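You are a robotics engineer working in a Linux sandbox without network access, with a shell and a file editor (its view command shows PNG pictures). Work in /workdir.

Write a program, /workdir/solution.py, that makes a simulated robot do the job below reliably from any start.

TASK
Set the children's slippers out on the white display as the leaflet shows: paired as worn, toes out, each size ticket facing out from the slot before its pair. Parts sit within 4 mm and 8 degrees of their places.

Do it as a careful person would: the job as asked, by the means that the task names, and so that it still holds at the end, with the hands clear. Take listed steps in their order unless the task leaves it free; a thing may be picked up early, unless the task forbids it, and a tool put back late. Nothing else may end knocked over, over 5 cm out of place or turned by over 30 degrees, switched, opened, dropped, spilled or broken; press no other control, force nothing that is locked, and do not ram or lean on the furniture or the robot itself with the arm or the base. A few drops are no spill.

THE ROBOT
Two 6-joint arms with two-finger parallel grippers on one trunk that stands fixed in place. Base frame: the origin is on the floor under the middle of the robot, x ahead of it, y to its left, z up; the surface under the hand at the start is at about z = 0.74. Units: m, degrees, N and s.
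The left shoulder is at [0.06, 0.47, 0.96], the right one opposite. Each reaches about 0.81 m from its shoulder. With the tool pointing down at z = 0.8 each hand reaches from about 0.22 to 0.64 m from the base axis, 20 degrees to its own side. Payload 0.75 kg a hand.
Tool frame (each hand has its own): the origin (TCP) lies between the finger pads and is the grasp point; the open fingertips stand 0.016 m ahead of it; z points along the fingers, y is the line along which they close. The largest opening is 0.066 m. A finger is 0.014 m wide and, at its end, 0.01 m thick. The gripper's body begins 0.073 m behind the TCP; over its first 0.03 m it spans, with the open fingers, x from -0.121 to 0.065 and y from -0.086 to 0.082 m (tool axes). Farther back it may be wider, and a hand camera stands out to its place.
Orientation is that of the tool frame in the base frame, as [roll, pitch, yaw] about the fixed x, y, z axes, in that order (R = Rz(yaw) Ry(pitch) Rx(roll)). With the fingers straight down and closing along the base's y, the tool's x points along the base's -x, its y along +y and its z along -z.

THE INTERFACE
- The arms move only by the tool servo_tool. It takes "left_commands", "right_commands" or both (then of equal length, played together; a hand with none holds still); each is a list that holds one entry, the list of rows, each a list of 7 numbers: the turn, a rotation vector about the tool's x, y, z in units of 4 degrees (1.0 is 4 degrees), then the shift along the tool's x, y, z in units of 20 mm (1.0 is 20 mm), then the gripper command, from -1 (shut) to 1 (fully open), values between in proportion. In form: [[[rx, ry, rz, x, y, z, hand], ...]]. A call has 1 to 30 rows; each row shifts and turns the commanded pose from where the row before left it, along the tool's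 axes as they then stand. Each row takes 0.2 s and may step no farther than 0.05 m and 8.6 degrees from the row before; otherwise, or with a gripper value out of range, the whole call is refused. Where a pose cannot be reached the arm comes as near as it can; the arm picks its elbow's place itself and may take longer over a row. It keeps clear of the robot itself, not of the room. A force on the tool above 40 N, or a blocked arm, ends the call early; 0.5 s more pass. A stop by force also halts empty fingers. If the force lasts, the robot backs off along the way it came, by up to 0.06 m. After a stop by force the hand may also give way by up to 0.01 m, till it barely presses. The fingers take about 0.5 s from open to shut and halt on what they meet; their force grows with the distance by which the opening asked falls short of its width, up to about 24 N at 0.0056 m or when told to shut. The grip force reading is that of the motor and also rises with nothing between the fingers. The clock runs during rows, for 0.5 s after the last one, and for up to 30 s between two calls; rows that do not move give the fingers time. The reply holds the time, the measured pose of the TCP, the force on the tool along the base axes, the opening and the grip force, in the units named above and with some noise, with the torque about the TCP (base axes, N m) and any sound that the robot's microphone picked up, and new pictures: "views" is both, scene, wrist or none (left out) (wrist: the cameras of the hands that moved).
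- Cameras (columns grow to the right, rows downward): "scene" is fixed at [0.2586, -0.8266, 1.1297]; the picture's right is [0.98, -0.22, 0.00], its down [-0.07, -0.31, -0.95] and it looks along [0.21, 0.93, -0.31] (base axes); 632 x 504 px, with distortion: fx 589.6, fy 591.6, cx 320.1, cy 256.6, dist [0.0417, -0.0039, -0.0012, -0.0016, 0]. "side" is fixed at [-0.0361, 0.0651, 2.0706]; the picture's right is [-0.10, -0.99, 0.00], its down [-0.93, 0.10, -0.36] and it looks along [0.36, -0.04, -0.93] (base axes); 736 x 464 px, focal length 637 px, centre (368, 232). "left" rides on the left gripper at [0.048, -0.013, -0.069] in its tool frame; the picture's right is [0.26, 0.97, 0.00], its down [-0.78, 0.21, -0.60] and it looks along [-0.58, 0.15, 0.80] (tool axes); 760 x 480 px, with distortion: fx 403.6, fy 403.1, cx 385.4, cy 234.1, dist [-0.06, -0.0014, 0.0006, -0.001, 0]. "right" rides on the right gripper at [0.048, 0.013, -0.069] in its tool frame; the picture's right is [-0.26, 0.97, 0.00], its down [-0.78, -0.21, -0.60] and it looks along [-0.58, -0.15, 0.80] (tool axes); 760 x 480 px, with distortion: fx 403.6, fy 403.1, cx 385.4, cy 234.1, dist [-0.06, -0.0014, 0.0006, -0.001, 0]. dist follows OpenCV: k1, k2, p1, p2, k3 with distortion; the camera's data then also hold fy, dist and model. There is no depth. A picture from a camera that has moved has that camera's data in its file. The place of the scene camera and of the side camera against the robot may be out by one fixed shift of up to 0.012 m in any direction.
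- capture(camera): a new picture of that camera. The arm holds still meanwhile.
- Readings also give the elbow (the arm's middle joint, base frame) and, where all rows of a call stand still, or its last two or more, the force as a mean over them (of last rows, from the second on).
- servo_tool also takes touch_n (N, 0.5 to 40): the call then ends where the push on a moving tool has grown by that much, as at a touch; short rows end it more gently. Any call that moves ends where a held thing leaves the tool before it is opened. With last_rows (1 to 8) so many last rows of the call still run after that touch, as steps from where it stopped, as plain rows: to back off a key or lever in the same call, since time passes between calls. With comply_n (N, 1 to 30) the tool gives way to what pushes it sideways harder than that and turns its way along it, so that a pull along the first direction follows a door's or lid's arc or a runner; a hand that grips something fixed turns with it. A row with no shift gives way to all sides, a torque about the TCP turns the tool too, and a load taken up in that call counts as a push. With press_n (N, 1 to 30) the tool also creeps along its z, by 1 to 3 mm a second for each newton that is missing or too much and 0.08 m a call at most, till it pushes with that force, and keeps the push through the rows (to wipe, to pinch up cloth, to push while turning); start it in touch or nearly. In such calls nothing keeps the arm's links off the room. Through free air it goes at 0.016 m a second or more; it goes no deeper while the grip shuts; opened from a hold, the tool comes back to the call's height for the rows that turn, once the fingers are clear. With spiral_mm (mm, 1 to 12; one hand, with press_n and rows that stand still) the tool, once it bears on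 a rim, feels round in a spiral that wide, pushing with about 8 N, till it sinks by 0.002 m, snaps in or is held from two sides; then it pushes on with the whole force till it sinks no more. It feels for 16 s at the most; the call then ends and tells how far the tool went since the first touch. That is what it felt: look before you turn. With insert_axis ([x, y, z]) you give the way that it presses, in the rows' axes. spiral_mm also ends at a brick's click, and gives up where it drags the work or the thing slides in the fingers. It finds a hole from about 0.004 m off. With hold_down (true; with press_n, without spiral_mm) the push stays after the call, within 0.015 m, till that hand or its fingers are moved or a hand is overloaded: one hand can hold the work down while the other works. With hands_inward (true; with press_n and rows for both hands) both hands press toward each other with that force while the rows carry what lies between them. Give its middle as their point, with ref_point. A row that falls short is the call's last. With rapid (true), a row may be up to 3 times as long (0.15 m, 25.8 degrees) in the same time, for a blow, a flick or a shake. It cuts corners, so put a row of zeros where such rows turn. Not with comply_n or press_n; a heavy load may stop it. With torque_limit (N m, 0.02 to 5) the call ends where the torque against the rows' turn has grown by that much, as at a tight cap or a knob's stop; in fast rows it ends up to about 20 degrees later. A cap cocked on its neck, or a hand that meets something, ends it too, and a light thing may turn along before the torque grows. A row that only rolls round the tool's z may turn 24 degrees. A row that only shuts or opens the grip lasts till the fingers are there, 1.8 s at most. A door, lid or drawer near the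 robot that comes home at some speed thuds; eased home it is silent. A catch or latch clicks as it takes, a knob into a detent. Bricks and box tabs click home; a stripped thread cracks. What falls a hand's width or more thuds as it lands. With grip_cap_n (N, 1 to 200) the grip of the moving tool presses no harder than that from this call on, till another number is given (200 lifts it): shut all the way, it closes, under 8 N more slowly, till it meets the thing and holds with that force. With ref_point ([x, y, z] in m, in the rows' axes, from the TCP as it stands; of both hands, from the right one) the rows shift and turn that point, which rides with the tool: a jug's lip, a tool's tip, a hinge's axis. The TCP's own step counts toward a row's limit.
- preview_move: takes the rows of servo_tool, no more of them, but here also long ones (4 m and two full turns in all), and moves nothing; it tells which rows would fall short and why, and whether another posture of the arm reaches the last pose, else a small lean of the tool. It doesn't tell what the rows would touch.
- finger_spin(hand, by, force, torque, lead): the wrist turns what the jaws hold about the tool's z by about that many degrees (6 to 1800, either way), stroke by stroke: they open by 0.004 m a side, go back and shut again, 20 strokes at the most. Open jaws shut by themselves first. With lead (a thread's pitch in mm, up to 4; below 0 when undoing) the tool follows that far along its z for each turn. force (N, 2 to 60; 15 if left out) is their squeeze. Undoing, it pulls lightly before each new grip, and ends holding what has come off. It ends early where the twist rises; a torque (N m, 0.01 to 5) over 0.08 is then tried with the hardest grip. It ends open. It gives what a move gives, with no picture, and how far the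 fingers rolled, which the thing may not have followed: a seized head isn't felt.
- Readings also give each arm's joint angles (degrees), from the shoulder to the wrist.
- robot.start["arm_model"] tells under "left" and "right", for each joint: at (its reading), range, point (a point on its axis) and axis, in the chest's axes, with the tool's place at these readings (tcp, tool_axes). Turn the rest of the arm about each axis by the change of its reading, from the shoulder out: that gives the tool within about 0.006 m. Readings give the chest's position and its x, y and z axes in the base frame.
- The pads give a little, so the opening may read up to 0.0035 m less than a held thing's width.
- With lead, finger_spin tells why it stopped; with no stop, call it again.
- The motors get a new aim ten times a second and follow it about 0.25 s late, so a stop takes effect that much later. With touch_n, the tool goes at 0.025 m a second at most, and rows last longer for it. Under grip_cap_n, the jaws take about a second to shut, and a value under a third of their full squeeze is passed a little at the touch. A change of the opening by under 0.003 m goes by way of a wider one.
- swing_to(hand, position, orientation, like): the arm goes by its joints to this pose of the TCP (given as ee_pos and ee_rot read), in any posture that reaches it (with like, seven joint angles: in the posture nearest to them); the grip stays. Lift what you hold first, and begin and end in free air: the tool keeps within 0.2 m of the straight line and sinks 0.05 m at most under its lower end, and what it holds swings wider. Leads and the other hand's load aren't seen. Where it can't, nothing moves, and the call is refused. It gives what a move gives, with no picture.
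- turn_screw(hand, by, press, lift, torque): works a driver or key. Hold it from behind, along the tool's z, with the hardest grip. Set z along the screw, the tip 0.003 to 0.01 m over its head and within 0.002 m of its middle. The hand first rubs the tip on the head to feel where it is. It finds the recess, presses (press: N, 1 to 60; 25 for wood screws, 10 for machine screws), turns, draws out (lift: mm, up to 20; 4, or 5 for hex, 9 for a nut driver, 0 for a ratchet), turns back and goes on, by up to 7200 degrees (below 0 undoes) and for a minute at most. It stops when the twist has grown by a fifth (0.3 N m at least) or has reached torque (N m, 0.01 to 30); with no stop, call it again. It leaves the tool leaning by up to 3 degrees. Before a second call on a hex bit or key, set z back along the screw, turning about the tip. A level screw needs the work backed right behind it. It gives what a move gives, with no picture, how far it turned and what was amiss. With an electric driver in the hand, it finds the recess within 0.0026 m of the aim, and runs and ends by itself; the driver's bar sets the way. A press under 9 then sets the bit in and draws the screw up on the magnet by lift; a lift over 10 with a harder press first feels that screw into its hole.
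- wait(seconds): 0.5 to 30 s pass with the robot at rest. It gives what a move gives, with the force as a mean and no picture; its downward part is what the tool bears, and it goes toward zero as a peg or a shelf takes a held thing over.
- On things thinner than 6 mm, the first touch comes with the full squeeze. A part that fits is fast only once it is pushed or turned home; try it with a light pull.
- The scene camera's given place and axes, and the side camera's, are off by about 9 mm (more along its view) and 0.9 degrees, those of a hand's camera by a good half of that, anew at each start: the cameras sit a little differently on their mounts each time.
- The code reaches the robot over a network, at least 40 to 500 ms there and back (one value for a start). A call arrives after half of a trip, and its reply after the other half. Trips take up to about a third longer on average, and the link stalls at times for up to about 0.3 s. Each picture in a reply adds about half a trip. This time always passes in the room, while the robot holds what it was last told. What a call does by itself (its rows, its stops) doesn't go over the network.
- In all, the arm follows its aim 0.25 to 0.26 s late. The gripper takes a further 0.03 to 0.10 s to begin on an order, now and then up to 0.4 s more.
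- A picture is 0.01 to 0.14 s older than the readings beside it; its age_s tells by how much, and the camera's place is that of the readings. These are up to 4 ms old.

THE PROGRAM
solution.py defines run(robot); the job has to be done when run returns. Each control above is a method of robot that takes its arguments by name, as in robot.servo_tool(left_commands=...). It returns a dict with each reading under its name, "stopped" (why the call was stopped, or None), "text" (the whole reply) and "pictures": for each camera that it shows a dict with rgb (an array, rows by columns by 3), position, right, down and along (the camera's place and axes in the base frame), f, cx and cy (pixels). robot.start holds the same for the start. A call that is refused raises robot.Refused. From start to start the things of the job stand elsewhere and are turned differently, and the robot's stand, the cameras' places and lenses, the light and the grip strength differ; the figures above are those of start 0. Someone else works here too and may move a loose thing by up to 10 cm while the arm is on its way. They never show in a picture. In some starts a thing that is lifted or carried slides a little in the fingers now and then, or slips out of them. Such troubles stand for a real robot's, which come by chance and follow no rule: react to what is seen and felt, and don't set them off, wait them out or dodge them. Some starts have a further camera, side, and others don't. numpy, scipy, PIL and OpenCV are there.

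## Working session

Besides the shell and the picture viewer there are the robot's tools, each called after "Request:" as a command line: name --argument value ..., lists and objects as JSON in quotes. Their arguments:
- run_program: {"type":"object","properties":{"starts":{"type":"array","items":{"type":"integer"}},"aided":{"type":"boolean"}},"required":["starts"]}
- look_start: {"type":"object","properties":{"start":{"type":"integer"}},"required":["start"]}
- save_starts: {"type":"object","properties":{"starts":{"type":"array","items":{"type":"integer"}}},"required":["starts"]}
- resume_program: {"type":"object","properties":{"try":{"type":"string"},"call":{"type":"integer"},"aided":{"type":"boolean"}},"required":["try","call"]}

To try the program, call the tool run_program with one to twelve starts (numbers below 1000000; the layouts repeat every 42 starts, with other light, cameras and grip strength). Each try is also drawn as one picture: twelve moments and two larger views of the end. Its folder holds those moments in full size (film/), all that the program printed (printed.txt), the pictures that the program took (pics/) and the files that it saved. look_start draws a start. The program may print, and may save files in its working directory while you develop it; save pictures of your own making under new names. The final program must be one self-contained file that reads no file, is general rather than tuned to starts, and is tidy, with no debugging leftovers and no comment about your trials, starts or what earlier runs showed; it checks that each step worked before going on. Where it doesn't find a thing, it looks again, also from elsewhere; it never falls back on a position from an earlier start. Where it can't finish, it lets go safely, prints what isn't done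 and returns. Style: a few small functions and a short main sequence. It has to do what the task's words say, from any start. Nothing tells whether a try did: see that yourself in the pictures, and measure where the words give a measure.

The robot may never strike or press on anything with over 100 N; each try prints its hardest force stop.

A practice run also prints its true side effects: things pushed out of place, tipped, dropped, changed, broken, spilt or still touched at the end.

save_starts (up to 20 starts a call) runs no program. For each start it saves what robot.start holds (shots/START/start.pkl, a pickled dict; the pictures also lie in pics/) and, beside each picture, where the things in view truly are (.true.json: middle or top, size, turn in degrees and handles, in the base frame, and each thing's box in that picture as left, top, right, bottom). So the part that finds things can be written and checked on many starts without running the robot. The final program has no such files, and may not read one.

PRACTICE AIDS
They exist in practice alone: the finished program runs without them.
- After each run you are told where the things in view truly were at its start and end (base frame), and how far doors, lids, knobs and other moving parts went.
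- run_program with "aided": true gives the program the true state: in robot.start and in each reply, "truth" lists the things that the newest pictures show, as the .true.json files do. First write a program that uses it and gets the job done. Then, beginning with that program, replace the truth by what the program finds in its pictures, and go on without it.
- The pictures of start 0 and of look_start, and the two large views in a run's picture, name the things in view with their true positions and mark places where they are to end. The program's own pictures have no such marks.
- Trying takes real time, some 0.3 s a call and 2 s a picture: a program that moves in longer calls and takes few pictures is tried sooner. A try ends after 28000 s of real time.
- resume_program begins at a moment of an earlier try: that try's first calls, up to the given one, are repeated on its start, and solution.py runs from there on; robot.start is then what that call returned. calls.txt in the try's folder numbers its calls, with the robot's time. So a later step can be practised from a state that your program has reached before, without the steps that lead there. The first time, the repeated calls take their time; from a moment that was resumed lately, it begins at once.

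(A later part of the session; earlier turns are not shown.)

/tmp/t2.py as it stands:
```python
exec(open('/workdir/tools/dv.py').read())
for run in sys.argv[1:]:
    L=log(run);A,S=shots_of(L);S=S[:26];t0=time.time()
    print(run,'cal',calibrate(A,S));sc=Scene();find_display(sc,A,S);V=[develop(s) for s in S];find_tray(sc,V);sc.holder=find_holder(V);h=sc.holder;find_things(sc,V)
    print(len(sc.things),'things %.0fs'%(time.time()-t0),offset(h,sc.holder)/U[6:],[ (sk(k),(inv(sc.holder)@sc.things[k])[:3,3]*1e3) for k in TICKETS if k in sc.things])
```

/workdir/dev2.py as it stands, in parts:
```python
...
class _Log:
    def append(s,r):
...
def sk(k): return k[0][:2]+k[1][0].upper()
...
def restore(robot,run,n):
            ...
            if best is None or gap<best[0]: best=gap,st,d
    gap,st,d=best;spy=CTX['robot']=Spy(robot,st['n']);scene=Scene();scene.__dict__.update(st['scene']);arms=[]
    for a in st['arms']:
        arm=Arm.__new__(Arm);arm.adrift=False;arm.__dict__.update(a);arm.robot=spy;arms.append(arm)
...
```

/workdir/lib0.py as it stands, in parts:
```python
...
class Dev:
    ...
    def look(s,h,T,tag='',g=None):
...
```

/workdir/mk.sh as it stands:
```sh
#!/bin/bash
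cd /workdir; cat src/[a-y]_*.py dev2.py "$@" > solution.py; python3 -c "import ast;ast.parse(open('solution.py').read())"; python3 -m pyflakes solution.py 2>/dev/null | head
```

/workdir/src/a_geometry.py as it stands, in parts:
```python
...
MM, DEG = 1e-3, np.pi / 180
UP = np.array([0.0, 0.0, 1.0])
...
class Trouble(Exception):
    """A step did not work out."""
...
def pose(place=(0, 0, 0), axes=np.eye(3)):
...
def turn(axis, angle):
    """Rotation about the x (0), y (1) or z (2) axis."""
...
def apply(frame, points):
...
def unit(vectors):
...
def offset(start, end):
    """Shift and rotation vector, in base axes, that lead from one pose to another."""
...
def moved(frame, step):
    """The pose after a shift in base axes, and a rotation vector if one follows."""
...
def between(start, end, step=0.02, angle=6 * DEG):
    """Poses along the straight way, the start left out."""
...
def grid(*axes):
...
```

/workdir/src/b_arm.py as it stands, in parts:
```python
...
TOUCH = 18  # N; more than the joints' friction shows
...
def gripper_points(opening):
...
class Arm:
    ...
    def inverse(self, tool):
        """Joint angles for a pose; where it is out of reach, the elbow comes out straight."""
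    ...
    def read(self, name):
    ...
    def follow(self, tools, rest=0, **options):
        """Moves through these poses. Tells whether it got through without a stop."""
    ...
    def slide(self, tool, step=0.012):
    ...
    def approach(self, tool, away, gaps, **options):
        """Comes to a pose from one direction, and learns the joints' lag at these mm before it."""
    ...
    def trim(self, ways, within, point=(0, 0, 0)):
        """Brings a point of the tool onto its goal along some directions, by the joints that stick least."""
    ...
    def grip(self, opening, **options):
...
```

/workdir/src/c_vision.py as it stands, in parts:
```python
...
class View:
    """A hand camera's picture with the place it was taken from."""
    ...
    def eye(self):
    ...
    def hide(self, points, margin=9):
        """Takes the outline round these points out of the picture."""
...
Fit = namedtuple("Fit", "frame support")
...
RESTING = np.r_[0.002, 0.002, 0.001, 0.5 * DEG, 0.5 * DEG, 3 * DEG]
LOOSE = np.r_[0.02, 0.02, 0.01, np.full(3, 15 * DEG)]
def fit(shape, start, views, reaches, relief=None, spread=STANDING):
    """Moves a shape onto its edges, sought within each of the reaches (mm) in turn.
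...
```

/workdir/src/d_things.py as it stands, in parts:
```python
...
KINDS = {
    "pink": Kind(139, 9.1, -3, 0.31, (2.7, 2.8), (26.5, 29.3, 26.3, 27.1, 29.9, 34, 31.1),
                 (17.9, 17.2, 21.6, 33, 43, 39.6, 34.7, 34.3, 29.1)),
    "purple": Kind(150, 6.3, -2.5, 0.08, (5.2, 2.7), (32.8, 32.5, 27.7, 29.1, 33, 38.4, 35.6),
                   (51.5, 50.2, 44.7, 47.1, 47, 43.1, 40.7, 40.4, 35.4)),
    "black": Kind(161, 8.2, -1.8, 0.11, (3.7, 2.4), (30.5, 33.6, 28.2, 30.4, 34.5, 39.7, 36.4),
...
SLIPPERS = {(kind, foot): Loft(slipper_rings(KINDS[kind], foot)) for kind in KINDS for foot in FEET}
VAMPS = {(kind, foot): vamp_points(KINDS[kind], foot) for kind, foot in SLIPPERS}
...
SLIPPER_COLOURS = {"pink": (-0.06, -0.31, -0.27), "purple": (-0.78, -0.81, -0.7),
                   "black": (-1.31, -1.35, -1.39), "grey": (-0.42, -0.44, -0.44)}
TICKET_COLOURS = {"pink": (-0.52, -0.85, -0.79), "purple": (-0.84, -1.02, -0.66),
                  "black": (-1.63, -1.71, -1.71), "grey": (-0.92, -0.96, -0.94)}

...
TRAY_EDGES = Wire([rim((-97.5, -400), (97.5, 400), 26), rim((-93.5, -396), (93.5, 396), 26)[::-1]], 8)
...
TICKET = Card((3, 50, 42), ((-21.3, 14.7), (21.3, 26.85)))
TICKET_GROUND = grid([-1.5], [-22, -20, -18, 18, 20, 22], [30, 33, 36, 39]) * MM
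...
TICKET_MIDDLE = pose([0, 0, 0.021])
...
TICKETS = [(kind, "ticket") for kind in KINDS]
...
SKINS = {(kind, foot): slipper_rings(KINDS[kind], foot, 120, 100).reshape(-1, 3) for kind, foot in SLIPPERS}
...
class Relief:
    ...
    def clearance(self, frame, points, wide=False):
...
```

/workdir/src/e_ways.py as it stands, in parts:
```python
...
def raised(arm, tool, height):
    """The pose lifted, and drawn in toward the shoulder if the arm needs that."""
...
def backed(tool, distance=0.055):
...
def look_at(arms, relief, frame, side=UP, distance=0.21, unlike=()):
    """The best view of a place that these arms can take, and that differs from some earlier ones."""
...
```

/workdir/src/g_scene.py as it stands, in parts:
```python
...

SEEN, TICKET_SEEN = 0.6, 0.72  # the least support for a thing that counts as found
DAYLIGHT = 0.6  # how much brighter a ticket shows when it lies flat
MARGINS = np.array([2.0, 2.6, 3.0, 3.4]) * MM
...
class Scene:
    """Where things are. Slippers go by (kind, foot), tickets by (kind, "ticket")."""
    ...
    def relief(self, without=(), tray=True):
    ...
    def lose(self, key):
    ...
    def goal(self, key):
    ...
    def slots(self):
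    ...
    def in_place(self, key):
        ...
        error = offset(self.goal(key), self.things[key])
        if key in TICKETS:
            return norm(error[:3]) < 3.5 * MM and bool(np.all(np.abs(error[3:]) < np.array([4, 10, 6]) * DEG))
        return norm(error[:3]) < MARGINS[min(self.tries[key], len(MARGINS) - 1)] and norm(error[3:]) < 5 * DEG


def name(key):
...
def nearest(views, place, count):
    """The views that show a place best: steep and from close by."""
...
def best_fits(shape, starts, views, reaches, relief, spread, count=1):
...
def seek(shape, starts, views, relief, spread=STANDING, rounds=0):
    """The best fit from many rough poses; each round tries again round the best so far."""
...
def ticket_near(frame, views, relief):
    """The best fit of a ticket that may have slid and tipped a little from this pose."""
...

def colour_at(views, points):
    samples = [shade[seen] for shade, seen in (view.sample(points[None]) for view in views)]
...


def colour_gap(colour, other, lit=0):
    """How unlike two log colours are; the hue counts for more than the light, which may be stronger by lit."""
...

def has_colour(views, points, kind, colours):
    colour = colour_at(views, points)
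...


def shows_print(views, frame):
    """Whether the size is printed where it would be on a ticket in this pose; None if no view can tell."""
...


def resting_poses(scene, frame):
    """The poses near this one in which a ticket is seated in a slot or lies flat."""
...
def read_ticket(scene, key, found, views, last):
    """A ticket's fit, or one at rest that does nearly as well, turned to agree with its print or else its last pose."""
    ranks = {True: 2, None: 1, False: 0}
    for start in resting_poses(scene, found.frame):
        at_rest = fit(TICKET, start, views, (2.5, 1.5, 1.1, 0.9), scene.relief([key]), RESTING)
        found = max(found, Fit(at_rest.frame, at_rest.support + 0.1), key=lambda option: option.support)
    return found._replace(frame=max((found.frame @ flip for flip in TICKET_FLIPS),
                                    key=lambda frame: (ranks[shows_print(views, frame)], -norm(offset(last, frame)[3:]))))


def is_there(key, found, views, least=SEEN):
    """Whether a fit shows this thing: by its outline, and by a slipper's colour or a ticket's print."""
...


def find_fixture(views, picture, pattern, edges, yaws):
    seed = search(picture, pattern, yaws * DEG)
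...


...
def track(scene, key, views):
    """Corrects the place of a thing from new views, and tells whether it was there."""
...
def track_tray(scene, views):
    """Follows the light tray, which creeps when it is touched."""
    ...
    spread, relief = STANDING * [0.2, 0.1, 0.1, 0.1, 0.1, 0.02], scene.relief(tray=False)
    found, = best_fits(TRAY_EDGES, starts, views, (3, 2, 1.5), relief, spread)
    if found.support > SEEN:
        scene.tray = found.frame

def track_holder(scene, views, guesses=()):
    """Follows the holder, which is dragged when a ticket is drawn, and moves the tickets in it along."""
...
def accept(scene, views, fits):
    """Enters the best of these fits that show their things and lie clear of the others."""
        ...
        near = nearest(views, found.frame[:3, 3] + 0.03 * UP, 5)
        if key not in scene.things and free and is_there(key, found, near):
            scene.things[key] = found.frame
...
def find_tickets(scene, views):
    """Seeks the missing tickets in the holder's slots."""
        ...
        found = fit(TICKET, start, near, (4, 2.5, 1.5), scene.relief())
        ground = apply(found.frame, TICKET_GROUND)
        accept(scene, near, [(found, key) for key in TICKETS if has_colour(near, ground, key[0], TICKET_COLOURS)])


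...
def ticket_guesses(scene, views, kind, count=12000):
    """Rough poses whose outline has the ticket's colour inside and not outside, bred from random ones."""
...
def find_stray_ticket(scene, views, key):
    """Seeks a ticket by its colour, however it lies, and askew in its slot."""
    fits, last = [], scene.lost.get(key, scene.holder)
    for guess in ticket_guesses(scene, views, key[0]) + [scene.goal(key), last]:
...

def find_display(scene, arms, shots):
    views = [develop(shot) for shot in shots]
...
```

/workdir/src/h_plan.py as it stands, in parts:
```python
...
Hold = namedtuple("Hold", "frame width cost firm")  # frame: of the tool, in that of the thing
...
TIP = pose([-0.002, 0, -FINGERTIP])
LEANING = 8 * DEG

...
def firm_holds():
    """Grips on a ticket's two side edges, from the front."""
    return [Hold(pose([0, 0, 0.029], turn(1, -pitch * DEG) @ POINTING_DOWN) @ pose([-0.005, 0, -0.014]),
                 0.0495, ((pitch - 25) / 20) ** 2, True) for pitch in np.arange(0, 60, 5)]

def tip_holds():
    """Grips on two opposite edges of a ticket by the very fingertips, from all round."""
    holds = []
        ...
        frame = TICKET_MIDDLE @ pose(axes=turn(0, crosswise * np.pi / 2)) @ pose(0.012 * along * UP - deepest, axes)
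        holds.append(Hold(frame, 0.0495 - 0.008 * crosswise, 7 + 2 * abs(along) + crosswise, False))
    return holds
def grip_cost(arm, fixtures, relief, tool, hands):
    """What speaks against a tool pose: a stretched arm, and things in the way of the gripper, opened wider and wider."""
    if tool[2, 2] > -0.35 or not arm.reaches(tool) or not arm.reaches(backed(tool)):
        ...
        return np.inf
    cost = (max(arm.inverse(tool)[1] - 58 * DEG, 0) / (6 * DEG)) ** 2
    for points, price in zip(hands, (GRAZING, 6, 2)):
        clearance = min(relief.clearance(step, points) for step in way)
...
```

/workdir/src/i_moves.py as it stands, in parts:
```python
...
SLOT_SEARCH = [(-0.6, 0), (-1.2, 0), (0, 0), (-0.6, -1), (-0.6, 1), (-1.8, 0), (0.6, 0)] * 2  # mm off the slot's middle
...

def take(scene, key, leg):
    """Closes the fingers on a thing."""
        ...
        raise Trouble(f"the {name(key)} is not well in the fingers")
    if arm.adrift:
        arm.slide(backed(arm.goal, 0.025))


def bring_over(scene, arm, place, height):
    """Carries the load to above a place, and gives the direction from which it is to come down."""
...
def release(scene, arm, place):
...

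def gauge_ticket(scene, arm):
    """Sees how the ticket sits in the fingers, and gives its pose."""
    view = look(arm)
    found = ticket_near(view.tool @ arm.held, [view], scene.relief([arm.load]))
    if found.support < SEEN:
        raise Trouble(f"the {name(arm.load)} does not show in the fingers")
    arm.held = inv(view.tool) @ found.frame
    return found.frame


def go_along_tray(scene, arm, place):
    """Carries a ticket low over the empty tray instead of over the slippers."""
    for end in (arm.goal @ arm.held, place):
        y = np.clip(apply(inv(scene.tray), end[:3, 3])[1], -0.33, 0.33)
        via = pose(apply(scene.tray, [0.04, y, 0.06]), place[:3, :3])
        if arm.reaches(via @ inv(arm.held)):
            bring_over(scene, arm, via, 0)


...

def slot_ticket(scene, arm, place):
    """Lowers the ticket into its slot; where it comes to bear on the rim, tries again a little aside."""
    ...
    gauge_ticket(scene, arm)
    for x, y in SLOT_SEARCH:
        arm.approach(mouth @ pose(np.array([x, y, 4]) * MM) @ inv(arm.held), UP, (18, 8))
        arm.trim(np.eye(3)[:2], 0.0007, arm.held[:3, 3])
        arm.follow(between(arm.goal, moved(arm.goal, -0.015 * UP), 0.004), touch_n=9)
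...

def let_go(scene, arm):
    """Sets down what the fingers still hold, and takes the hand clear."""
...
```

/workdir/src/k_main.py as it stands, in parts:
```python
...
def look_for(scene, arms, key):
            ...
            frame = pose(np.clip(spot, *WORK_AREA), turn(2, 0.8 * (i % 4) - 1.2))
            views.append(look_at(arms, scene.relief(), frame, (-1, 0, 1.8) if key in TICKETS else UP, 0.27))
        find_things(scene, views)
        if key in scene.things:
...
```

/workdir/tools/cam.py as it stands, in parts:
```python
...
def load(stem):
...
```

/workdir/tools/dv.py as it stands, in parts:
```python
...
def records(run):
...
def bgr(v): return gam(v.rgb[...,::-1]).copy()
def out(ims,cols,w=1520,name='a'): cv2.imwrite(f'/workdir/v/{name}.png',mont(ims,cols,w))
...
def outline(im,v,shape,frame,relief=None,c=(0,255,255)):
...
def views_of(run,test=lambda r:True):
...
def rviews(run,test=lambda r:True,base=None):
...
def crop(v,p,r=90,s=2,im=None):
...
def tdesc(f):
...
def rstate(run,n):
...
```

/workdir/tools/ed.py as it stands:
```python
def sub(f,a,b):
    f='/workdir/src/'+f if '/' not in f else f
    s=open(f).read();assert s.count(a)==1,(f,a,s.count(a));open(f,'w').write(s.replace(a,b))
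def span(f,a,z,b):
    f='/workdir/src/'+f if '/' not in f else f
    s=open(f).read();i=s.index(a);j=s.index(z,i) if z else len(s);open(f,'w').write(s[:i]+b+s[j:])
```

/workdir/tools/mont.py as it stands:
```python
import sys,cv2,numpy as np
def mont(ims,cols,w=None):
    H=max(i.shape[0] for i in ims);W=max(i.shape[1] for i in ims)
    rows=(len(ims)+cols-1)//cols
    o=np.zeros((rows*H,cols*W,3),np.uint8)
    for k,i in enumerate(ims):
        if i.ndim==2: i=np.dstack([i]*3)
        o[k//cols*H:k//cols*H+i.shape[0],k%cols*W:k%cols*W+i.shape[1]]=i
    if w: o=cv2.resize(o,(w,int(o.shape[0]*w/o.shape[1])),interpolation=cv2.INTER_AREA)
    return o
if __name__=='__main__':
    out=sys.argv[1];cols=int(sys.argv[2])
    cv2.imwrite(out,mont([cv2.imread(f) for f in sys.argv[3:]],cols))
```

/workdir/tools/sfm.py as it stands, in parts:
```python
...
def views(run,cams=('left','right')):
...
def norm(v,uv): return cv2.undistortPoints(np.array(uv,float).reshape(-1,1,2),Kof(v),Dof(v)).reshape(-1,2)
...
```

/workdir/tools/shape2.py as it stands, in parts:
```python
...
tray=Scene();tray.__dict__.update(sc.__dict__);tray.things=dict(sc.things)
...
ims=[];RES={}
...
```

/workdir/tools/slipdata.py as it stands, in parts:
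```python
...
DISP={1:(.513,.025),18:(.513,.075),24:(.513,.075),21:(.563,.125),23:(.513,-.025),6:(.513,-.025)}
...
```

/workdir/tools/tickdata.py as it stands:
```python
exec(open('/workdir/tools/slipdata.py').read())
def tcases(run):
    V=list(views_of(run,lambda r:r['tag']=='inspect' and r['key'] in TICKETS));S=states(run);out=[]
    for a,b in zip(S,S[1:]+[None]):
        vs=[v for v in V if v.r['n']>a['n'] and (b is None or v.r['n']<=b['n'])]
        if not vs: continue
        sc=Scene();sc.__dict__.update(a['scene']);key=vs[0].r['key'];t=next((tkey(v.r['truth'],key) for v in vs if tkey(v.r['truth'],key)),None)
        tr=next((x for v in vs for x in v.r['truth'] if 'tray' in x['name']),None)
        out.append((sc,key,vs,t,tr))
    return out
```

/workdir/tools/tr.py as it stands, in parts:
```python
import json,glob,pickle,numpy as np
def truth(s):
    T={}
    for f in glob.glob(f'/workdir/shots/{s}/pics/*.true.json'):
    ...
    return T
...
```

```bash
cd /workdir && cat > /tmp/e3.py <<'E'
exec(open('/workdir/tools/ed.py').read())
sub('g_scene.py','SEEN, TICKET_SEEN = 0.6, 0.72','SEEN, TICKET_SEEN = 0.6, 0.77')
sub('g_scene.py','norm(error[:3]) < 3.5 * MM and bool(np.all(np.abs(error[3:]) < np.array([4, 10, 6]) * DEG))','norm(error[:3]) < 3 * MM and bool(np.all(np.abs(error[3:]) < np.array([4, 9, 6]) * DEG))')
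sub('g_scene.py','for start in resting_poses(scene, found.frame):','for start in resting_poses(scene, found.frame) + resting_poses(scene, last):')
span('g_scene.py','def has_colour(','def shows_print(','''def has_colour(views, points, kind, colours, lit=0):
    colour = colour_at(views, points)
    gaps = {} if colour is None else {other: colour_gap(colour - lit, colours[other]) for other in colours}
    return bool(gaps) and min(gaps, key=gaps.get) == kind and gaps[kind] < 0.5


''')
span('g_scene.py','def is_there(','def find_fixture(','''def is_there(key, found, views, least):
    """Whether a fit shows this thing: by its outline and its colour, and by a ticket's print."""
    if found.support < least:
        return False
    if key in SLIPPERS:
        return has_colour(views, apply(found.frame, SLIPPERS[key].points[22:34, 3:11].reshape(-1, 3)), key[0], SLIPPER_COLOURS)
    return (has_colour(views, apply(found.frame, TICKET_GROUND), key[0], TICKET_COLOURS, DAYLIGHT * abs(found.frame[2, 0]))
            and shows_print(views, found.frame) is not False)


''')
sub('g_scene.py','and free and is_there(key, found, near):','and free and is_there(key, found, near, TICKET_SEEN if key in TICKETS else SEEN):')
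sub('g_scene.py','''        ground = apply(found.frame, TICKET_GROUND)
        accept(scene, near, [(found, key) for key in TICKETS if has_colour(near, ground, key[0], TICKET_COLOURS)])
''','''        accept(scene, near, [(Fit(found.frame, found.support + 2 * AT_REST), key) for key in TICKETS])
''')
sub('g_scene.py','at_rest.support + 0.1)','at_rest.support + AT_REST)')
sub('g_scene.py','DAYLIGHT = 0.6','AT_REST = 0.1  # the support granted to a ticket\'s pose for being a likely one\nDAYLIGHT = 0.6')
span('g_scene.py','    fits, last = [], scene.lost.get(key, scene.holder)','def find_display(','''    fits = []
    for guess in ticket_guesses(scene, views, key[0]) + [scene.goal(key), scene.lost.get(key, scene.holder)]:
        near = nearest(views, (guess @ TICKET_MIDDLE)[:3, 3], 5)
        starts = [guess @ TICKET_MIDDLE @ pose(axes=turn(2, half) @ turn(0, quarter)) @ inv(TICKET_MIDDLE)
                  for half, quarter in grid((0, np.pi), (0, np.pi / 2))]
        fits.append((read_ticket(scene, key, seek(TICKET, starts, near, scene.relief(), LOOSE, 2), near, guess), key))
    accept(scene, views, fits)


''')
sub('g_scene.py','''def colour_at(''','''def ticket_in_hand(view, held, relief):
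    """The best fit of a ticket that may have slid a little in the fingers, and swung about them by much."""
    pad, expected = view.tool @ PAD, view.tool @ held

    def rating(found):
        return found.support - np.sum((offset(np.eye(4), inv(pad) @ found.frame @ inv(expected) @ pad) / SLIP) ** 2)

    best = [Fit(expected, 0)]
    for shifts, swings, reaches, count in (((-4, 0, 4), range(-63, 64, 7), (4, 2.5, 1.5), 5),
                                           ([0], (-4, 0, 4), (3, 2, 1.3, 0.9), 2), ((-1.5, 0, 1.5), (-3, 0, 3), (2, 1.3, 0.9), 1)):
        starts = [pad @ pose([x * MM, 0, z * MM], turn(1, swing * DEG)) @ inv(pad) @ found.frame
                  for found in best for x, z, swing in grid(shifts, shifts, swings)]
        best = sorted((fit(TICKET, start, [view], reaches, relief, LOOSE) for start in starts), key=rating)[-count:]
    return best[0]


def colour_at(''')
sub('g_scene.py','''JOLT = ''','''PAD = pose([0.004, 0, 0.015])  # where the fingertips hold a ticket, in the tool frame
SLIP = np.r_[0.02, 0.01, 0.02, 20 * DEG, 180 * DEG, 20 * DEG]  # how unlikely each shift and turn is there
JOLT = ''')
sub('h_plan.py','Hold(pose([0, 0, 0.029], turn','Hold(pose([0, 0, 0.033], turn')
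sub('h_plan.py','''def tip_holds():
    """Grips on two opposite edges of a ticket by the very fingertips, from all round."""''','''def tip_holds():
    """Grips on two opposite edges of a ticket by the very fingertips, from all round; best if the camera sees its face."""''')
sub('h_plan.py','''        holds.append(Hold(frame, 0.0495 - 0.008 * crosswise, 7 + 2 * abs(along) + crosswise, False))''','''        edge_on = abs(unit(apply(inv(TICKET_MIDDLE) @ frame, LENS))[0]) < 0.45
        holds.append(Hold(frame, 0.0495 - 0.008 * crosswise, 7 + 2 * abs(along) + crosswise + 5 * edge_on, False))''')
sub('h_plan.py','LEANING = 8 * DEG','LENS = np.array([0.048, 0, -0.069])\nLEANING = 8 * DEG')
sub('h_plan.py','''a stretched arm, and things''','''a stretched arm or wrist, and things''')
sub('h_plan.py','''    cost = (max(arm.inverse(tool)[1] - 58 * DEG, 0) / (6 * DEG)) ** 2
''','''    cost = (max(arm.inverse(tool)[1] / DEG - 58, 0) / 6) ** 2 + (max(21 - arm.inverse(backed(tool))[4] / DEG, 0) / 3) ** 2
''')
sub('i_moves.py','''def take(scene, key, leg):''','''def way_off(scene, frame):
    """The direction in which a ticket comes free: up out of a slot, else away from what it may lean on."""
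    if any(norm(offset(slot, frame)[:3]) < 0.006 for slot in scene.slots()):
        return UP
    return unit(UP + frame[:3, 0] * np.sign(frame[:3, 0] @ [-0.1, 0, 1]))


def take(scene, key, leg):''')
sub('i_moves.py','''    if arm.adrift:
        arm.slide(backed(arm.goal, 0.025))
''','''    if key in TICKETS:
        arm.slide(moved(arm.goal, 0.02 * way_off(scene, scene.things[key])))
''')
span('i_moves.py','def gauge_ticket(','def go_along_tray(','''def gauge_ticket(scene, arm):
    """Sees how the ticket sits in the fingers and where the tray stands, and gives the ticket's pose."""
    view = look(arm)
    found = ticket_in_hand(view, arm.held, scene.relief([arm.load]))
    if found.support < SEEN:
        raise Trouble(f"the {name(arm.load)} does not show in the fingers")
    arm.held = inv(view.tool) @ found.frame
    view.hide(apply(found.frame, SKINS[arm.load]))
    track_tray(scene, [view])
    return found.frame


def check_reach(arm, place):
    if not arm.reaches(place @ inv(arm.held)):
        raise Trouble(f"the {name(arm.load)} has turned too far in the fingers")


''')
span('i_moves.py','def go_along_tray(','def slot_ticket(','''def over_tray(scene, frame, x):
    """A pose turned like this one and abreast of it, low over the tray."""
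    y = np.clip(apply(inv(scene.tray), frame[:3, 3])[1], -0.33, 0.33)
    return pose(apply(scene.tray, [x, y, 0.06]), frame[:3, :3])


def go_along_tray(scene, arm, place):
    """Carries a ticket low over the empty tray instead of over the slippers."""
    for end in (pose((arm.goal @ arm.held)[:3, 3], place[:3, :3]), place):
        if arm.reaches(over_tray(scene, end, 0.04) @ inv(arm.held)):
            bring_over(scene, arm, over_tray(scene, end, 0.04), 0)


def rest_ticket(scene, arm, place):
    in_tray = inv(scene.tray) @ place
    bring_over(scene, arm, moved(place, np.array([-0.005, 0, 0])), 0.045)
    gauge_ticket(scene, arm)
    place = scene.tray @ in_tray
    check_reach(arm, place)
    arm.approach(moved(place @ inv(arm.held), 0.004 * UP), unit(np.array([-0.2, 0, 1])), (22, 8))
    arm.trim(np.eye(3)[:1], 0.0007, arm.held[:3, 3])
    arm.follow([moved(arm.goal, -((arm.tool @ arm.held - place)[2, 3] + 0.001) * UP)], touch_n=TOUCH)
    release(scene, arm, place)


''')
sub('i_moves.py','''    for x, y in SLOT_SEARCH:
''','''    for x, y in SLOT_SEARCH:
        check_reach(arm, place)
''')
span('i_moves.py','def let_go(',None,'''def set_down(scene, arm):
    """Lowers what the fingers hold until it touches, a ticket if possible into the tray, and opens them."""
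    if arm.load in TICKETS:
        with contextlib.suppress(Trouble):
            bring_over(scene, arm, over_tray(scene, arm.goal @ arm.held, 0), 0)
    points = np.vstack([apply(arm.held, SKINS[arm.load]), gripper_points(arm.read("grip_width"))])
    drop = max(scene.relief([arm.load]).clearance(arm.tool, points), 0)
    arm.follow(between(arm.goal, moved(arm.goal, -drop * UP), 0.008), touch_n=TOUCH)
    arm.grip(arm.read("grip_width") + 0.009)


def let_go(scene, arm):
    """Sets down what the fingers still hold, and takes the hand clear."""
    if arm.load is not None:
        if arm.grip(0) > 0.02:
            set_down(scene, arm)
        scene.things[arm.load] = arm.tool @ arm.held
        scene.lose(arm.load)
        arm.load = None
    if scene.relief().clearance(arm.tool, gripper_points(arm.opening), wide=True) < 0.07:
        clear = backed(arm.goal) if arm.reaches(backed(arm.goal)) else raised(arm, arm.goal, 0.07)
        arm.follow(between(arm.goal, arm.goal if clear is None else clear, 0.012))
''')
E
python3 /tmp/e3.py && ./mk.sh && cat > /tmp/t10.py <<'E'
exec(open('/workdir/tools/tickdata.py').read())
for s in map(int,sys.argv[1:]):
    run='028_start%d'%s;sc0,_=rstate(run,0);X=sc0.display@inv(pose([*DISP[s],.74]));o=[];bad=[];tr=None
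    for sc,key,vs,t,_ in tcases(run):
        track_holder(sc,vs);track_tray(sc,vs);ok=track(sc,key,vs)
        e=norm((sc.things[key]@TICKET_MIDDLE)[:3,3]-apply(X,t['centre']))
        if not ok or e>.003: bad.append((vs[0].r['n'],sk(key),ok,round(e*1e3)))
    for g in pickle.load(open('/workdir/gauge_%d.pkl'%(1 if s in(1,18,6) else 24),'rb')):
        if g['s']!=s: continue
        r=next(r for r in records(run) if r.get('n')==g['n']);tr=next((x for x in r['truth'] if 'tray' in x['name']),None)
        if not tr: continue
        v=View(g['pic'],g['frame']);v.free=g['free'];sc=Scene();sc.__dict__.update(g['scene']);v.hide(apply(g['ref'],SKINS[g['key']]))
        T=X@pose([*tr['centre'][:2],.74],turn(2,np.radians(tr['yaw']+90)));p=apply(T,[0,apply(inv(T),g['ref'][:3,3])[1],0]);b=apply(inv(sc.tray),p)[0];old=sc.tray;track_tray(sc,[v])
        o.append('%d:%.1f>%s'%(g['n'],b*1e3,'-' if sc.tray is old else '%.1f'%(apply(inv(sc.tray),p)[0]*1e3)))
    print(s,bad,' '.join(o))
E
export OMP_NUM_THREADS=1; time (python3 /tmp/t10.py 1 18 6 & python3 /tmp/t10.py 24 21 23; wait)
```

```text
24 [(466, 'puT', np.False_, 1)] 426:-1.0>-1.1 453:1.0>- 460:1.0>-1.2 487:-1.4>- 498:-1.4>- 527:-0.1>-0.0 604:-1.2>- 610:-1.2>-
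21 [(522, 'piT', True, 3), (643, 'piT', False, 30)] 424:0.2>- 456:0.5>- 464:0.5>0.8 492:0.2>- 503:0.2>- 509:0.2>- 536:-0.9>- 599:1.2>-0.2 629:1.2>-0.4 679:0.1>-0.0 704:-1.7>-0.0 742:0.2>- 776:0.1>-1.4 802:1.2>- 808:1.2>- 819:1.2>1.0
23 [] 471:-0.3>-1.3 499:1.2>- 510:1.2>- 536:0.2>- 543:0.2>- 570:-1.0>-1.1 600:1.3>- 610:1.3>- 653:-1.2>- 664:-1.1>-
1 [] 418:-0.6>-0.5 442:-0.2>- 452:-0.2>- 481:0.4>- 492:0.5>- 519:-0.9>-1.4 586:-0.8>- 597:-0.8>-
18 [] 427:-1.9>-1.4 451:-0.5>- 456:-0.5>- 483:-1.3>- 490:-1.3>- 501:-1.3>- 512:-1.3>- 537:-0.6>-0.8 600:-0.8>- 611:-0.8>-
6 [(749, 'piT', False, 11), (856, 'piT', False, 24), (1111, 'puT', np.False_, 9), (1117, 'puT', np.False_, 13), (1167, 'puT', np.False_, 12), (1174, 'puT', np.False_, 1)] 509:-1.2>-0.4 533:3.5>- 538:3.5>- 571:-2.0>- 576:-2.0>- 601:0.9>- 636:2.4>- 674:0.7>1.6 708:4.2>-2.1 740:6.3>-0.9 784:6.3>-1.2 812:7.2>- 843:6.3>-0.1 896:10.4>- 903:10.4>- 912:10.4>-
real	1m33.629s
user	2m42.255s
sys	0m11.494s
```

```bash
cd /workdir && cat > /tmp/t11.py <<'E'
exec(open('/workdir/tools/tickdata.py').read())
for s in map(int,sys.argv[1:]):
    run='028_start%d'%s;G=[]
    for sc,key,vs,t,_ in tcases(run):
        f=sc.things[key]
        if s==6 and vs[0].r['n']>1100: f=sc.goal(key)
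        track_holder(sc,vs);track_tray(sc,vs);fd=read_ticket(sc,key,ticket_near(f,vs,sc.relief([key])),vs,f)
        if fd.support<.77: continue
        c=colour_at(vs,apply(fd.frame,TICKET_GROUND))-DAYLIGHT*abs(fd.frame[2,0]);g={k:float(colour_gap(c,TICKET_COLOURS[k])) for k in KINDS};own=g.pop(key[0]);G.append((round(own,2),round(min(g.values()),2),sk(key),vs[0].r['n'],c,shows_print(vs,fd.frame)))
    print(s,*sorted(G,key=lambda x:x[0]-x[1])[-3:],sep='\n   ')
E
export OMP_NUM_THREADS=1; (python3 /tmp/t11.py 1 18 6 >/tmp/o1 & python3 /tmp/t11.py 24 21 23 >/tmp/o2; wait); cat /tmp/o1 /tmp/o2
```

```text
1
   (0.21, 0.57, 'puT', 429, array([-0.9 , -1.12, -0.79]), True)
   (0.3, 0.52, 'piT', 564, array([-0.72, -1.02, -0.91]), True)
   (0.32, 0.51, 'piT', 665, array([-0.72, -1.01, -0.9 ]), True)
18
   (0.2, 0.64, 'grT', 470, array([-0.77, -0.8 , -0.81]), True)
   (0.24, 0.59, 'puT', 462, array([-0.98, -1.16, -0.84]), True)
   (0.3, 0.59, 'puT', 686, array([-1.  , -1.19, -0.88]), True)
6
   (0.56, 0.63, 'puT', 1117, array([-1.05, -1.29, -1.03]), True)
   (0.49, 0.54, 'puT', 1138, array([-0.97, -1.2 , -0.95]), True)
   (0.48, 0.53, 'puT', 1161, array([-0.96, -1.19, -0.94]), True)
24
   (0.37, 0.62, 'grT', 504, array([-1.11, -1.16, -1.21]), True)
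   (0.45, 0.63, 'puT', 685, array([-1.02, -1.25, -0.96]), True)
   (0.52, 0.62, 'puT', 466, array([-1.04, -1.27, -1.  ]), True)
21
   (0.23, 0.65, 'puT', 895, array([-1.02, -1.2 , -0.86]), True)
   (0.19, 0.61, 'puT', 439, array([-0.94, -1.15, -0.8 ]), True)
   (0.38, 0.59, 'piT', 663, array([-0.84, -1.16, -1.06]), True)
23
   (0.4, 0.59, 'puT', 737, array([-1.  , -1.22, -0.92]), True)
   (0.5, 0.67, 'puT', 516, array([-1.09, -1.3 , -1.02]), True)
   (0.47, 0.63, 'puT', 581, array([-1.05, -1.26, -0.98]), True)
```

```bash
cd /workdir && cat > /tmp/e4.py <<'E'
exec(open('/workdir/tools/ed.py').read())
sub('d_things.py','''{"pink": (-0.52, -0.85, -0.79), "purple": (-0.84, -1.02, -0.66),
                  "black": (-1.63, -1.71, -1.71), "grey": (-0.92, -0.96, -0.94)}''','''{"pink": (-0.6, -0.92, -0.85), "purple": (-0.94, -1.14, -0.82),
                  "black": (-1.65, -1.71, -1.72), "grey": (-0.95, -0.99, -0.99)}''')
sub('g_scene.py','gaps[kind] < 0.5','gaps[kind] < 0.6')
sub('g_scene.py','DAYLIGHT = 0.6','DAYLIGHT = 0.7')
sub('g_scene.py','''    found, = best_fits(TRAY_EDGES, starts, views, (3, 2, 1.5), relief, spread)
    if found.support > SEEN:''','''    found, = best_fits(TRAY_EDGES, starts, views, (3, 2, 1.5), relief, spread)
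    if found.support > 0.5:''')
E
python3 /tmp/e4.py; export OMP_NUM_THREADS=1; (python3 /tmp/t11.py 6 24 21 >/tmp/o1; python3 /tmp/t10.py 6 21 18 >>/tmp/o1) & (python3 /tmp/t1.py 027 p >/tmp/o2;  python3 /tmp/t1.py 026 >>/tmp/o2; python3 /tmp/t2.py 017_start7 017_start40 017_start3 017_start36 | cut -c1-60 >> /tmp/o2); wait; cat /tmp/o1 /tmp/o2
```

```text
6
   (0.33, 0.62, 'puT', 1117, array([-1.05, -1.29, -1.03]), True)
   (0.24, 0.52, 'puT', 1161, array([-0.96, -1.19, -0.94]), True)
   (0.26, 0.53, 'puT', 1138, array([-0.97, -1.2 , -0.95]), True)
24
   (0.22, 0.62, 'puT', 685, array([-1.03, -1.25, -0.96]), True)
   (0.29, 0.62, 'puT', 466, array([-1.04, -1.27, -1.  ]), True)
   (0.3, 0.61, 'grT', 504, array([-1.11, -1.16, -1.21]), True)
21
   (0.14, 0.65, 'puT', 895, array([-1.02, -1.2 , -0.86]), True)
   (0.14, 0.6, 'grT', 478, array([-0.86, -0.91, -0.94]), True)
   (0.38, 0.65, 'piT', 663, array([-0.94, -1.26, -1.16]), True)
6 [(749, 'piT', False, 11), (856, 'piT', False, 24)] 509:-1.2>-0.4 533:3.5>- 538:3.5>- 571:-2.0>- 576:-2.0>- 601:0.9>0.2 636:2.4>- 674:0.7>1.6 708:4.2>-2.1 740:6.3>-0.9 784:6.3>-1.2 812:7.2>0.3 843:6.3>-0.1 896:10.4>- 903:10.4>- 912:10.4>-
21 [(522, 'piT', True, 3), (643, 'piT', False, 30)] 424:0.2>-0.3 456:0.5>- 464:0.5>0.8 492:0.2>- 503:0.2>-0.7 509:0.2>- 536:-0.9>-1.1 599:1.2>-0.2 629:1.2>-0.4 679:0.1>-0.0 704:-1.7>-0.0 742:0.2>- 776:0.1>-1.4 802:1.2>- 808:1.2>- 819:1.2>1.0
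18 [] 427:-1.9>-1.4 451:-0.5>- 456:-0.5>-0.8 483:-1.3>- 490:-1.3>- 501:-1.3>- 512:-1.3>- 537:-0.6>-0.8 600:-0.8>- 611:-0.8>-
('purple', 'ticket') ([0.644, -0.4, 0.761], -65.0, 90) guess [ 645. -404.  763.] n[-0.08  0.07  0.99] up[0.92 0.39 0.05] 0.7s
   fits [(np.float64(0.9), 4), (np.float64(0.9), 4), (np.float64(0.9), 4), (np.float64(0.91), 4), (np.float64(0.61), 11), (np.float64(0.73), 485), (np.float64(0.47), 63)]
   -> [ 644. -404.  763.] n[-0.06 -0.01 -1.  ] up[ 0.91  0.42 -0.06] 10.7s lost: []
   plan 28.3 6s
       right False 0.0495 z [-0.87  0.    0.5 ] -> [370. -98. 745.] n[-0. -0. -1.] up[ 0.02  1.   -0.  ]
       left False 0.0495 z [-0.87  0.   -0.5 ] -> [467. 150. 763.] n[ 0.99 -0.02 -0.14] up[0.14 0.   0.99]
       left True 0.0495 z [ 0.26  0.   -0.97] -> [509.  51. 764.] n[-1.    0.01 -0.  ] up[-0.  0.  1.]
('grey', 'ticket') ([0.415, -0.204, 0.745], -80.0, 90) guess [ 415. -206.  748.] n[ 0.05 -0.03 -1.  ] up[0.98 0.17 0.04] 0.9s
   fits [(np.float64(0.89), 3), (np.float64(0.89), 3), (np.float64(0.89), 3), (np.float64(0.89), 3), (np.float64(0.66), 4), (np.float64(0.65), 111), (np.float64(0.74), 91)]
   -> [ 417. -207.  746.] n[-0.13 -0.04 -0.99] up[-0.98 -0.16  0.13] 12.2s lost: []
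   plan 17.7 5s
       right False 0.0495 z [-0.87  0.   -0.5 ] -> [ 462. -100.  764.] n[ 0.99 -0.02 -0.14] up[0.14 0.   0.99]
       right True 0.0495 z [ 0.09  0.   -1.  ] -> [ 506. -265.  765.] n[-1.    0.01 -0.  ] up[-0.  0.  1.]
('pink', 'ticket') ([0.482, -0.24, 0.753], -91.0, 56) guess [ 482. -244.  755.] n[ 0.57 -0.08  0.82] up[-0.82 -0.03  0.57] 0.9s
('purple', 'ticket') ([0.432, -0.049, 0.745], -91.0, 90) guess [437. -52. 746.] n[-0.02  0.02  1.  ] up[ 1.   -0.01  0.02] 1.1s
   fits [(np.float64(1.02), 4), (np.float64(1.02), 4), (np.float64(0.61), 17), (np.float64(0.58), 20), (np.float64(0.48), 24), (np.float64(0.72), 121), (np.float64(0.39), 69)]
   -> [435. -52. 745.] n[0. 0. 1.] up[ 1.   -0.03 -0.  ] 10.9s lost: []
('grey', 'ticket') ([0.506, -0.259, 0.771], -90.0, 10) guess [ 698. -174.  761.] n[0.99 0.1  0.01] up[-0.01 -0.05  1.  ] 1.1s
017_start7 cal 0.000766157486422138
12 things 30s [ 0.24  0.21 -0.56 -0.02 -0.    0.11] [('piT',
017_start40 cal 0.0007141579789849907
12 things 34s [ 0.06  0.1  -0.25 -0.    0.02  0.01] [('piT',
017_start3 cal 0.0008898005163151254
12 things 35s [-0.06 -0.05  0.02 -0.05  0.03 -0.02] [('piT',
017_start36 cal 0.0007011148333355271
12 things 39s [ 0.04 -0.07 -0.04 -0.    0.03 -0.02] [('piT',Traceback (most recent call last):
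  File "/tmp/t1.py", line 14, in <module>
    find_things(sc,vs);accept=_acc
    ~~~~~~~~~~~^^^^^^^
  File "/workdir/src/g_scene.py", line 384, in find_things
    if key in SLIPPERS and len(near) >= 3 and not track(scene, key, near):
                                                  ~~~~~^^^^^^^^^^^^^^^^^^
  File "/workdir/src/g_scene.py", line 227, in track
    elif (marked := match_pattern(scene, key, views)).support > SEEN:
                    ~~~~~~~~~~~~~^^^^^^^^^^^^^^^^^^^
  File "/workdir/src/g_scene.py", line 215, in match_pattern
    best = max((scene.things[key] @ pose(shift * MM) for shift in 2.5 * grid(range(-5, 6), range(-4, 5), [0])), key=likeness)
  File "/workdir/src/g_scene.py", line 212, in likeness
    return scene.patterns[key] @ pattern(key, frame, views)
           ~~~~~~~~~~~~~~^^^^^
KeyError: ('grey', 'right')
Traceback (most recent call last):
  File "/tmp/t1.py", line 14, in <module>
    find_things(sc,vs);accept=_acc
    ~~~~~~~~~~~^^^^^^^
  File "/workdir/src/g_scene.py", line 384, in find_things
    if key in SLIPPERS and len(near) >= 3 and not track(scene, key, near):
                                                  ~~~~~^^^^^^^^^^^^^^^^^^
  File "/workdir/src/g_scene.py", line 227, in track
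    elif (marked := match_pattern(scene, key, views)).support > SEEN:
                    ~~~~~~~~~~~~~^^^^^^^^^^^^^^^^^^^
  File "/workdir/src/g_scene.py", line 215, in match_pattern
    best = max((scene.things[key] @ pose(shift * MM) for shift in 2.5 * grid(range(-5, 6), range(-4, 5), [0])), key=likeness)
  File "/workdir/src/g_scene.py", line 212, in likeness
    return scene.patterns[key] @ pattern(key, frame, views)
           ~~~~~~~~~~~~~~^^^^^
KeyError: ('grey', 'right')
```

```bash
cd /workdir && python3 - <<'E'
exec(open('/workdir/tools/ed.py').read())
s=open('tools/dv.py').read()
s+='''
_mp=match_pattern
def match_pattern(scene,key,views): return _mp(scene,key,views) if key in scene.patterns else Fit(None,0)
'''
open('tools/dv.py','w').write(s)
E
cat > /tmp/t12.py <<'E'
exec(open('/workdir/tools/dv.py').read())
V=list(rviews('027',lambda r:r['tag']=='drop_at'))
vs=V[4:8];key=vs[0].r['key'];sc,A=rstate('027',vs[0].r['n']);g=ticket_guesses(sc,vs,key[0])[0];rel=sc.relief()
starts=[g@TICKET_MIDDLE@pose(axes=turn(2,h)@turn(0,q))@inv(TICKET_MIDDLE) for h,q in grid((0,np.pi),(0,np.pi/2))]
f=seek(TICKET,starts,vs,rel,LOOSE,2);print(f.support,tdesc(f.frame),sc.tray[:3,3]*1e3);ims=[]
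for st in resting_poses(sc,f.frame):
    r=fit(TICKET,st,vs,(2.5,1.5,1.1,.9),rel,RESTING);print(tdesc(st),r.support,tdesc(r.frame))
for fr in(f.frame,r.frame):
  for v in vs:
    im=bgr(v);outline(im,v,TICKET,fr);ims.append(crop(v,(fr@TICKET_MIDDLE)[:3,3],50,3,im))
out(ims,4,1200,'flat_a')
E
python3 /tmp/t12.py
```

```text
0.8908155408106279 [ 416. -207.  747.] n[-0.13 -0.03 -0.99] up[ 0.98  0.16 -0.13] [370.35 -98.36 739.03]
[ 416. -207.  745.] n[-0. -0. -1.] up[ 0.99  0.16 -0.  ] 0.7661976999081048 [ 417. -207.  745.] n[-0. -0. -1.] up[ 0.99  0.16 -0.  ]
```

```bash
cd /workdir && cat > /tmp/e5.py <<'E'
exec(open('/workdir/tools/ed.py').read())
span('g_scene.py','    for start in resting_poses(scene, found.frame) +','    return found._replace(','''    starts = resting_poses(scene, found.frame) + resting_poses(scene, last)
    for at_rest in best_fits(TICKET, starts, views, (2.5, 1.5, 1.1, 0.9), scene.relief([key]), RESTING):
        if at_rest.support > found.support - 0.16:
            found = Fit(at_rest.frame, max(found.support, at_rest.support + AT_REST))
''')
E
python3 /tmp/e5.py; export OMP_NUM_THREADS=1; (python3 /tmp/t8.py 1 18 6; python3 /tmp/t8.py 24 21 23; python3 /tmp/t9.py | head -9) >/tmp/o1 2>&1 & (python3 /tmp/t1.py 027 p >/tmp/o2 2>&1;  python3 /tmp/t1.py 026 >>/tmp/o2 2>&1); wait; cat /tmp/o1 /tmp/o2 | sed 's/np.float64//g'
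```

```text
118
slot 60 free mean [-0.1 -0.1  0.9 12.2] sd [ 2.8  1.2  2.5 37.9] max [ 13.7   6.8  13.3 178.2] sup [0.68, 0.76, 0.86]
slot 60 new mean [ 0.4 -0.2  0.  -0.7] sd [0.3 0.4 0.4 1.3] max [1.2 1.1 0.9 4. ] sup [0.8, 0.84, 0.94]
holder 25 free mean [ 0.1 -0.2  0.3  0.3] sd [0.8 0.5 0.8 0.6] max [2.5 1.  1.9 1.6] sup [0.81, 0.86, 0.9]
holder 25 new mean [ 0.3 -0.2 -0.1 -0.6] sd [0.9 0.5 0.7 1.2] max [2.8 1.1 1.5 2.9] sup [0.85, 0.89, 0.95]
other 33 free mean [ 1.5  0.5  1.3 -6.5] sd [ 4.7  2.9  4.3 19.6] max [27.8 16.5 20.6 83.7] sup [0.45, 0.88, 0.93]
other 33 new mean [ 1.5  0.5  1.3 -6.5] sd [ 4.7  2.9  4.3 19.6] max [27.8 16.5 20.6 83.7] sup [0.45, 0.88, 0.93]
[(21, 522, array([ 2.8, -0.3, -1.2,  0. ]), (0.95)), (21, 643, array([ 27.8,  16.5,  15.6, -80.3]), (0.45)), (6, 717, array([ 0.8,  0.2,  0.5, -4.1]), (0.94)), (6, 749, array([  0.4,   0.1,   0.8, -22.2]), (0.63)), (6, 856, array([  3. ,   2. ,  20.6, -83.7]), (0.54))]
wedged passes [23 13] slot err max [1.6 0.8 0.9 0.8 3.2 2.2]
('purple', 'ticket') ([0.644, -0.4, 0.761], -65.0, 90) guess [ 645. -404.  763.] n[-0.08  0.07  0.99] up[0.92 0.39 0.05] 1.2s
   fits [((0.9), 4), ((0.9), 4), ((0.9), 4), ((0.91), 4), ((0.61), 11), ((0.73), 485), ((0.47), 63)]
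   -> [ 644. -404.  763.] n[-0.06 -0.01 -1.  ] up[ 0.91  0.42 -0.06] 10.8s lost: []
   plan 28.3 5s
       right False 0.0495 z [-0.87  0.    0.5 ] -> [370. -98. 745.] n[-0. -0. -1.] up[ 0.02  1.   -0.  ]
       left False 0.0495 z [-0.87  0.   -0.5 ] -> [467. 150. 763.] n[ 0.99 -0.02 -0.14] up[0.14 0.   0.99]
       left True 0.0495 z [ 0.26  0.   -0.97] -> [509.  51. 764.] n[-1.    0.01 -0.  ] up[-0.  0.  1.]
('grey', 'ticket') ([0.415, -0.204, 0.745], -80.0, 90) guess [ 415. -206.  748.] n[ 0.05 -0.03 -1.  ] up[0.98 0.17 0.04] 0.7s
   fits [((0.89), 3), ((0.89), 3), ((0.89), 3), ((0.89), 3), ((0.66), 4), ((0.65), 111), ((0.74), 91)]
   -> [ 417. -207.  745.] n[-0. -0. -1.] up[-0.99 -0.17  0.  ] 11.9s lost: []
   plan 17.7 3s
       right False 0.0495 z [-0.87  0.   -0.5 ] -> [ 462. -100.  764.] n[ 0.99 -0.02 -0.14] up[0.14 0.   0.99]
       right True 0.0495 z [ 0.09  0.   -1.  ] -> [ 506. -265.  765.] n[-1.    0.01 -0.  ] up[-0.  0.  1.]
('pink', 'ticket') ([0.482, -0.24, 0.753], -91.0, 56) guess [ 482. -244.  755.] n[ 0.57 -0.08  0.82] up[-0.82 -0.03  0.57] 0.5s
   fits [((0.59), 235), ((0.59), 235), ((0.59), 235), ((0.59), 235)]
   fits [((0.74), 265), ((0.74), 265), ((0.74), 265), ((0.74), 265)]
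   fits [((0.68), 298), ((0.68), 298), ((0.68), 298), ((0.68), 298)]
   fits [((1.14), 331), ((1.14), 331), ((1.14), 331), ((1.14), 331)]
   fits [((0.89), 3), ((0.86), 3), ((0.88), 3), ((0.79), 4), ((0.73), 3), ((0.77), 429), ((0.74), 76)]
   -> [ 483. -243.  754.] n[-0.55 -0.01 -0.84] up[-0.84  0.02  0.54] 9.5s lost: []
   plan 20.5 6s
       right False 0.0495 z [-0.5   0.   -0.87] -> [ 457. -350.  765.] n[ 0.99 -0.02 -0.14] up[0.14 0.   0.99]
       right True 0.0495 z [ 0.34  0.   -0.94] -> [464. -20. 764.] n[-0.99  0.02  0.14] up[0.14 0.   0.99]
       left True 0.0495 z [ 0.57  0.   -0.82] -> [510. 209. 764.] n[-1.    0.01 -0.  ] up[-0.  0.  1.]
('black', 'ticket') ([0.775, -0.441, 0.745], -97.0, 99) guess [ 774. -446.  746.] n[-0.25  0.   -0.97] up[ 0.96 -0.16 -0.25] 0.9s
   fits [((0.94), 5), ((0.94), 5), ((0.7), 5), ((0.93), 5), ((0.32), 240), ((0.44), 433), ((0.45), 80)]
   -> [ 774. -446.  746.] n[ 0.17 -0.04  0.98] up[ 0.98 -0.13 -0.18] 10.7s lost: []
   plan inf 0s
('purple', 'ticket') ([0.432, -0.049, 0.745], -91.0, 90) guess [437. -52. 746.] n[-0.02  0.02  1.  ] up[ 1.   -0.01  0.02] 1.3s
   fits [((1.02), 4), ((1.02), 4), ((0.61), 17), ((0.58), 20), ((0.48), 24), ((0.72), 121), ((0.39), 69)]
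   -> [435. -52. 745.] n[0. 0. 1.] up[ 1.   -0.03 -0.  ] 8.8s lost: []
('grey', 'ticket') ([0.506, -0.259, 0.771], -90.0, 10) guess [ 698. -174.  761.] n[0.99 0.1  0.01] up[-0.01 -0.05  1.  ] 0.5s
   fits [((0.37), 190), ((0.34), 182), ((0.57), 236), ((0.45), 229), ((0.2), 213), ((0.76), 6), ((0.68), 34)]
   -> False 6.0s lost: ['grT']
('pink', 'ticket') ([0.566, -0.424, 0.741], -93.0, 90) guess [ 566. -427.  744.] n[-0.08  0.04  1.  ] up[-0.99  0.06 -0.08] 0.6s
   fits [((0.75), 80), ((0.75), 80), ((0.75), 80), ((0.75), 80)]
   fits [((0.7), 112), ((0.7), 112), ((0.7), 112), ((0.7), 112)]
   fits [((0.65), 145), ((0.65), 145), ((0.65), 145), ((0.65), 145)]
   fits [((1.11), 178), ((1.11), 178), ((1.11), 178), ((1.11), 178)]
   fits [((1.02), 3), ((1.02), 3), ((1.02), 3), ((1.02), 3), ((0.5), 22), ((0.1), 635), ((0.36), 87)]
   -> [ 566. -427.  742.] n[0. 0. 1.] up[ 1.   -0.07 -0.  ] 8.4s lost: []
('black', 'ticket') ([0.743, -0.431, 0.767], -103.0, 0) guess [ 664. -173.  811.] n[ 0.1  -0.37  0.92] up[ 0.14 -0.91 -0.38] 0.6s
   fits [((0.63), 278), ((0.66), 279), ((0.48), 214), ((0.54), 212), ((0.68), 192), ((0.1), 400), ((0.49), 52)]
   -> False 7.9s lost: ['blT']
```

```bash
cd /workdir && cat > /tmp/e6.py <<'E'
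exec(open('/workdir/tools/ed.py').read())
sub('g_scene.py','found.support + 2 * AT_REST','found.support + AT_REST')
sub('k_main.py','''            views.append(look_at(arms, scene.relief(), frame, (-1, 0, 1.8) if key in TICKETS else UP, 0.27))
''','''            side, distance = ((-1, 0, 1.8), 0.22) if key in TICKETS else (UP, 0.27)
            views.append(look_at(arms, scene.relief(), frame, side, distance))
''')
sub('/workdir/dev2.py',"scene=Scene();scene.__dict__.update(st['scene']);arms=[]","scene=Scene();scene.__dict__.update(st['scene']);arms=[]\n    for k in SLIPPERS: scene.patterns.setdefault(k,np.zeros(VAMPS[k].size))")
E
python3 /tmp/e6.py; cat > /tmp/t13.py <<'E'
exec(open('/workdir/tools/dv.py').read())
for s in map(int,sys.argv[1:]):
    run='028_start%d'%s;sc,A=rstate(run,0);V=list(views_of(run,lambda r:r['tag']=='survey'));o=[]
    for k in TICKETS: sc.things.pop(k)
    _a=accept
    def accept(scene,views,fits): o.append(round(float(fits[0][0].support),2));_a(scene,views,fits)
    find_tickets(sc,V);accept=_a;print(s,o,len(sc.things))
E
export OMP_NUM_THREADS=1; (python3 /tmp/t13.py 1 18 6 & python3 /tmp/t13.py 24 21 23; wait)
./mk.sh
```

```text
1 [1.0, 0.98, 0.92, 0.98] 12
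18 [1.03, 1.02, 0.94, 1.02] 12
6 [0.99, 1.02, 0.72, 0.81] 11
24 [1.0, 0.93, 0.8, 0.98] 12
21 [0.98, 1.02, 0.91, 1.02] 12
23 [0.98, 0.95, 0.81, 0.96] 12
```

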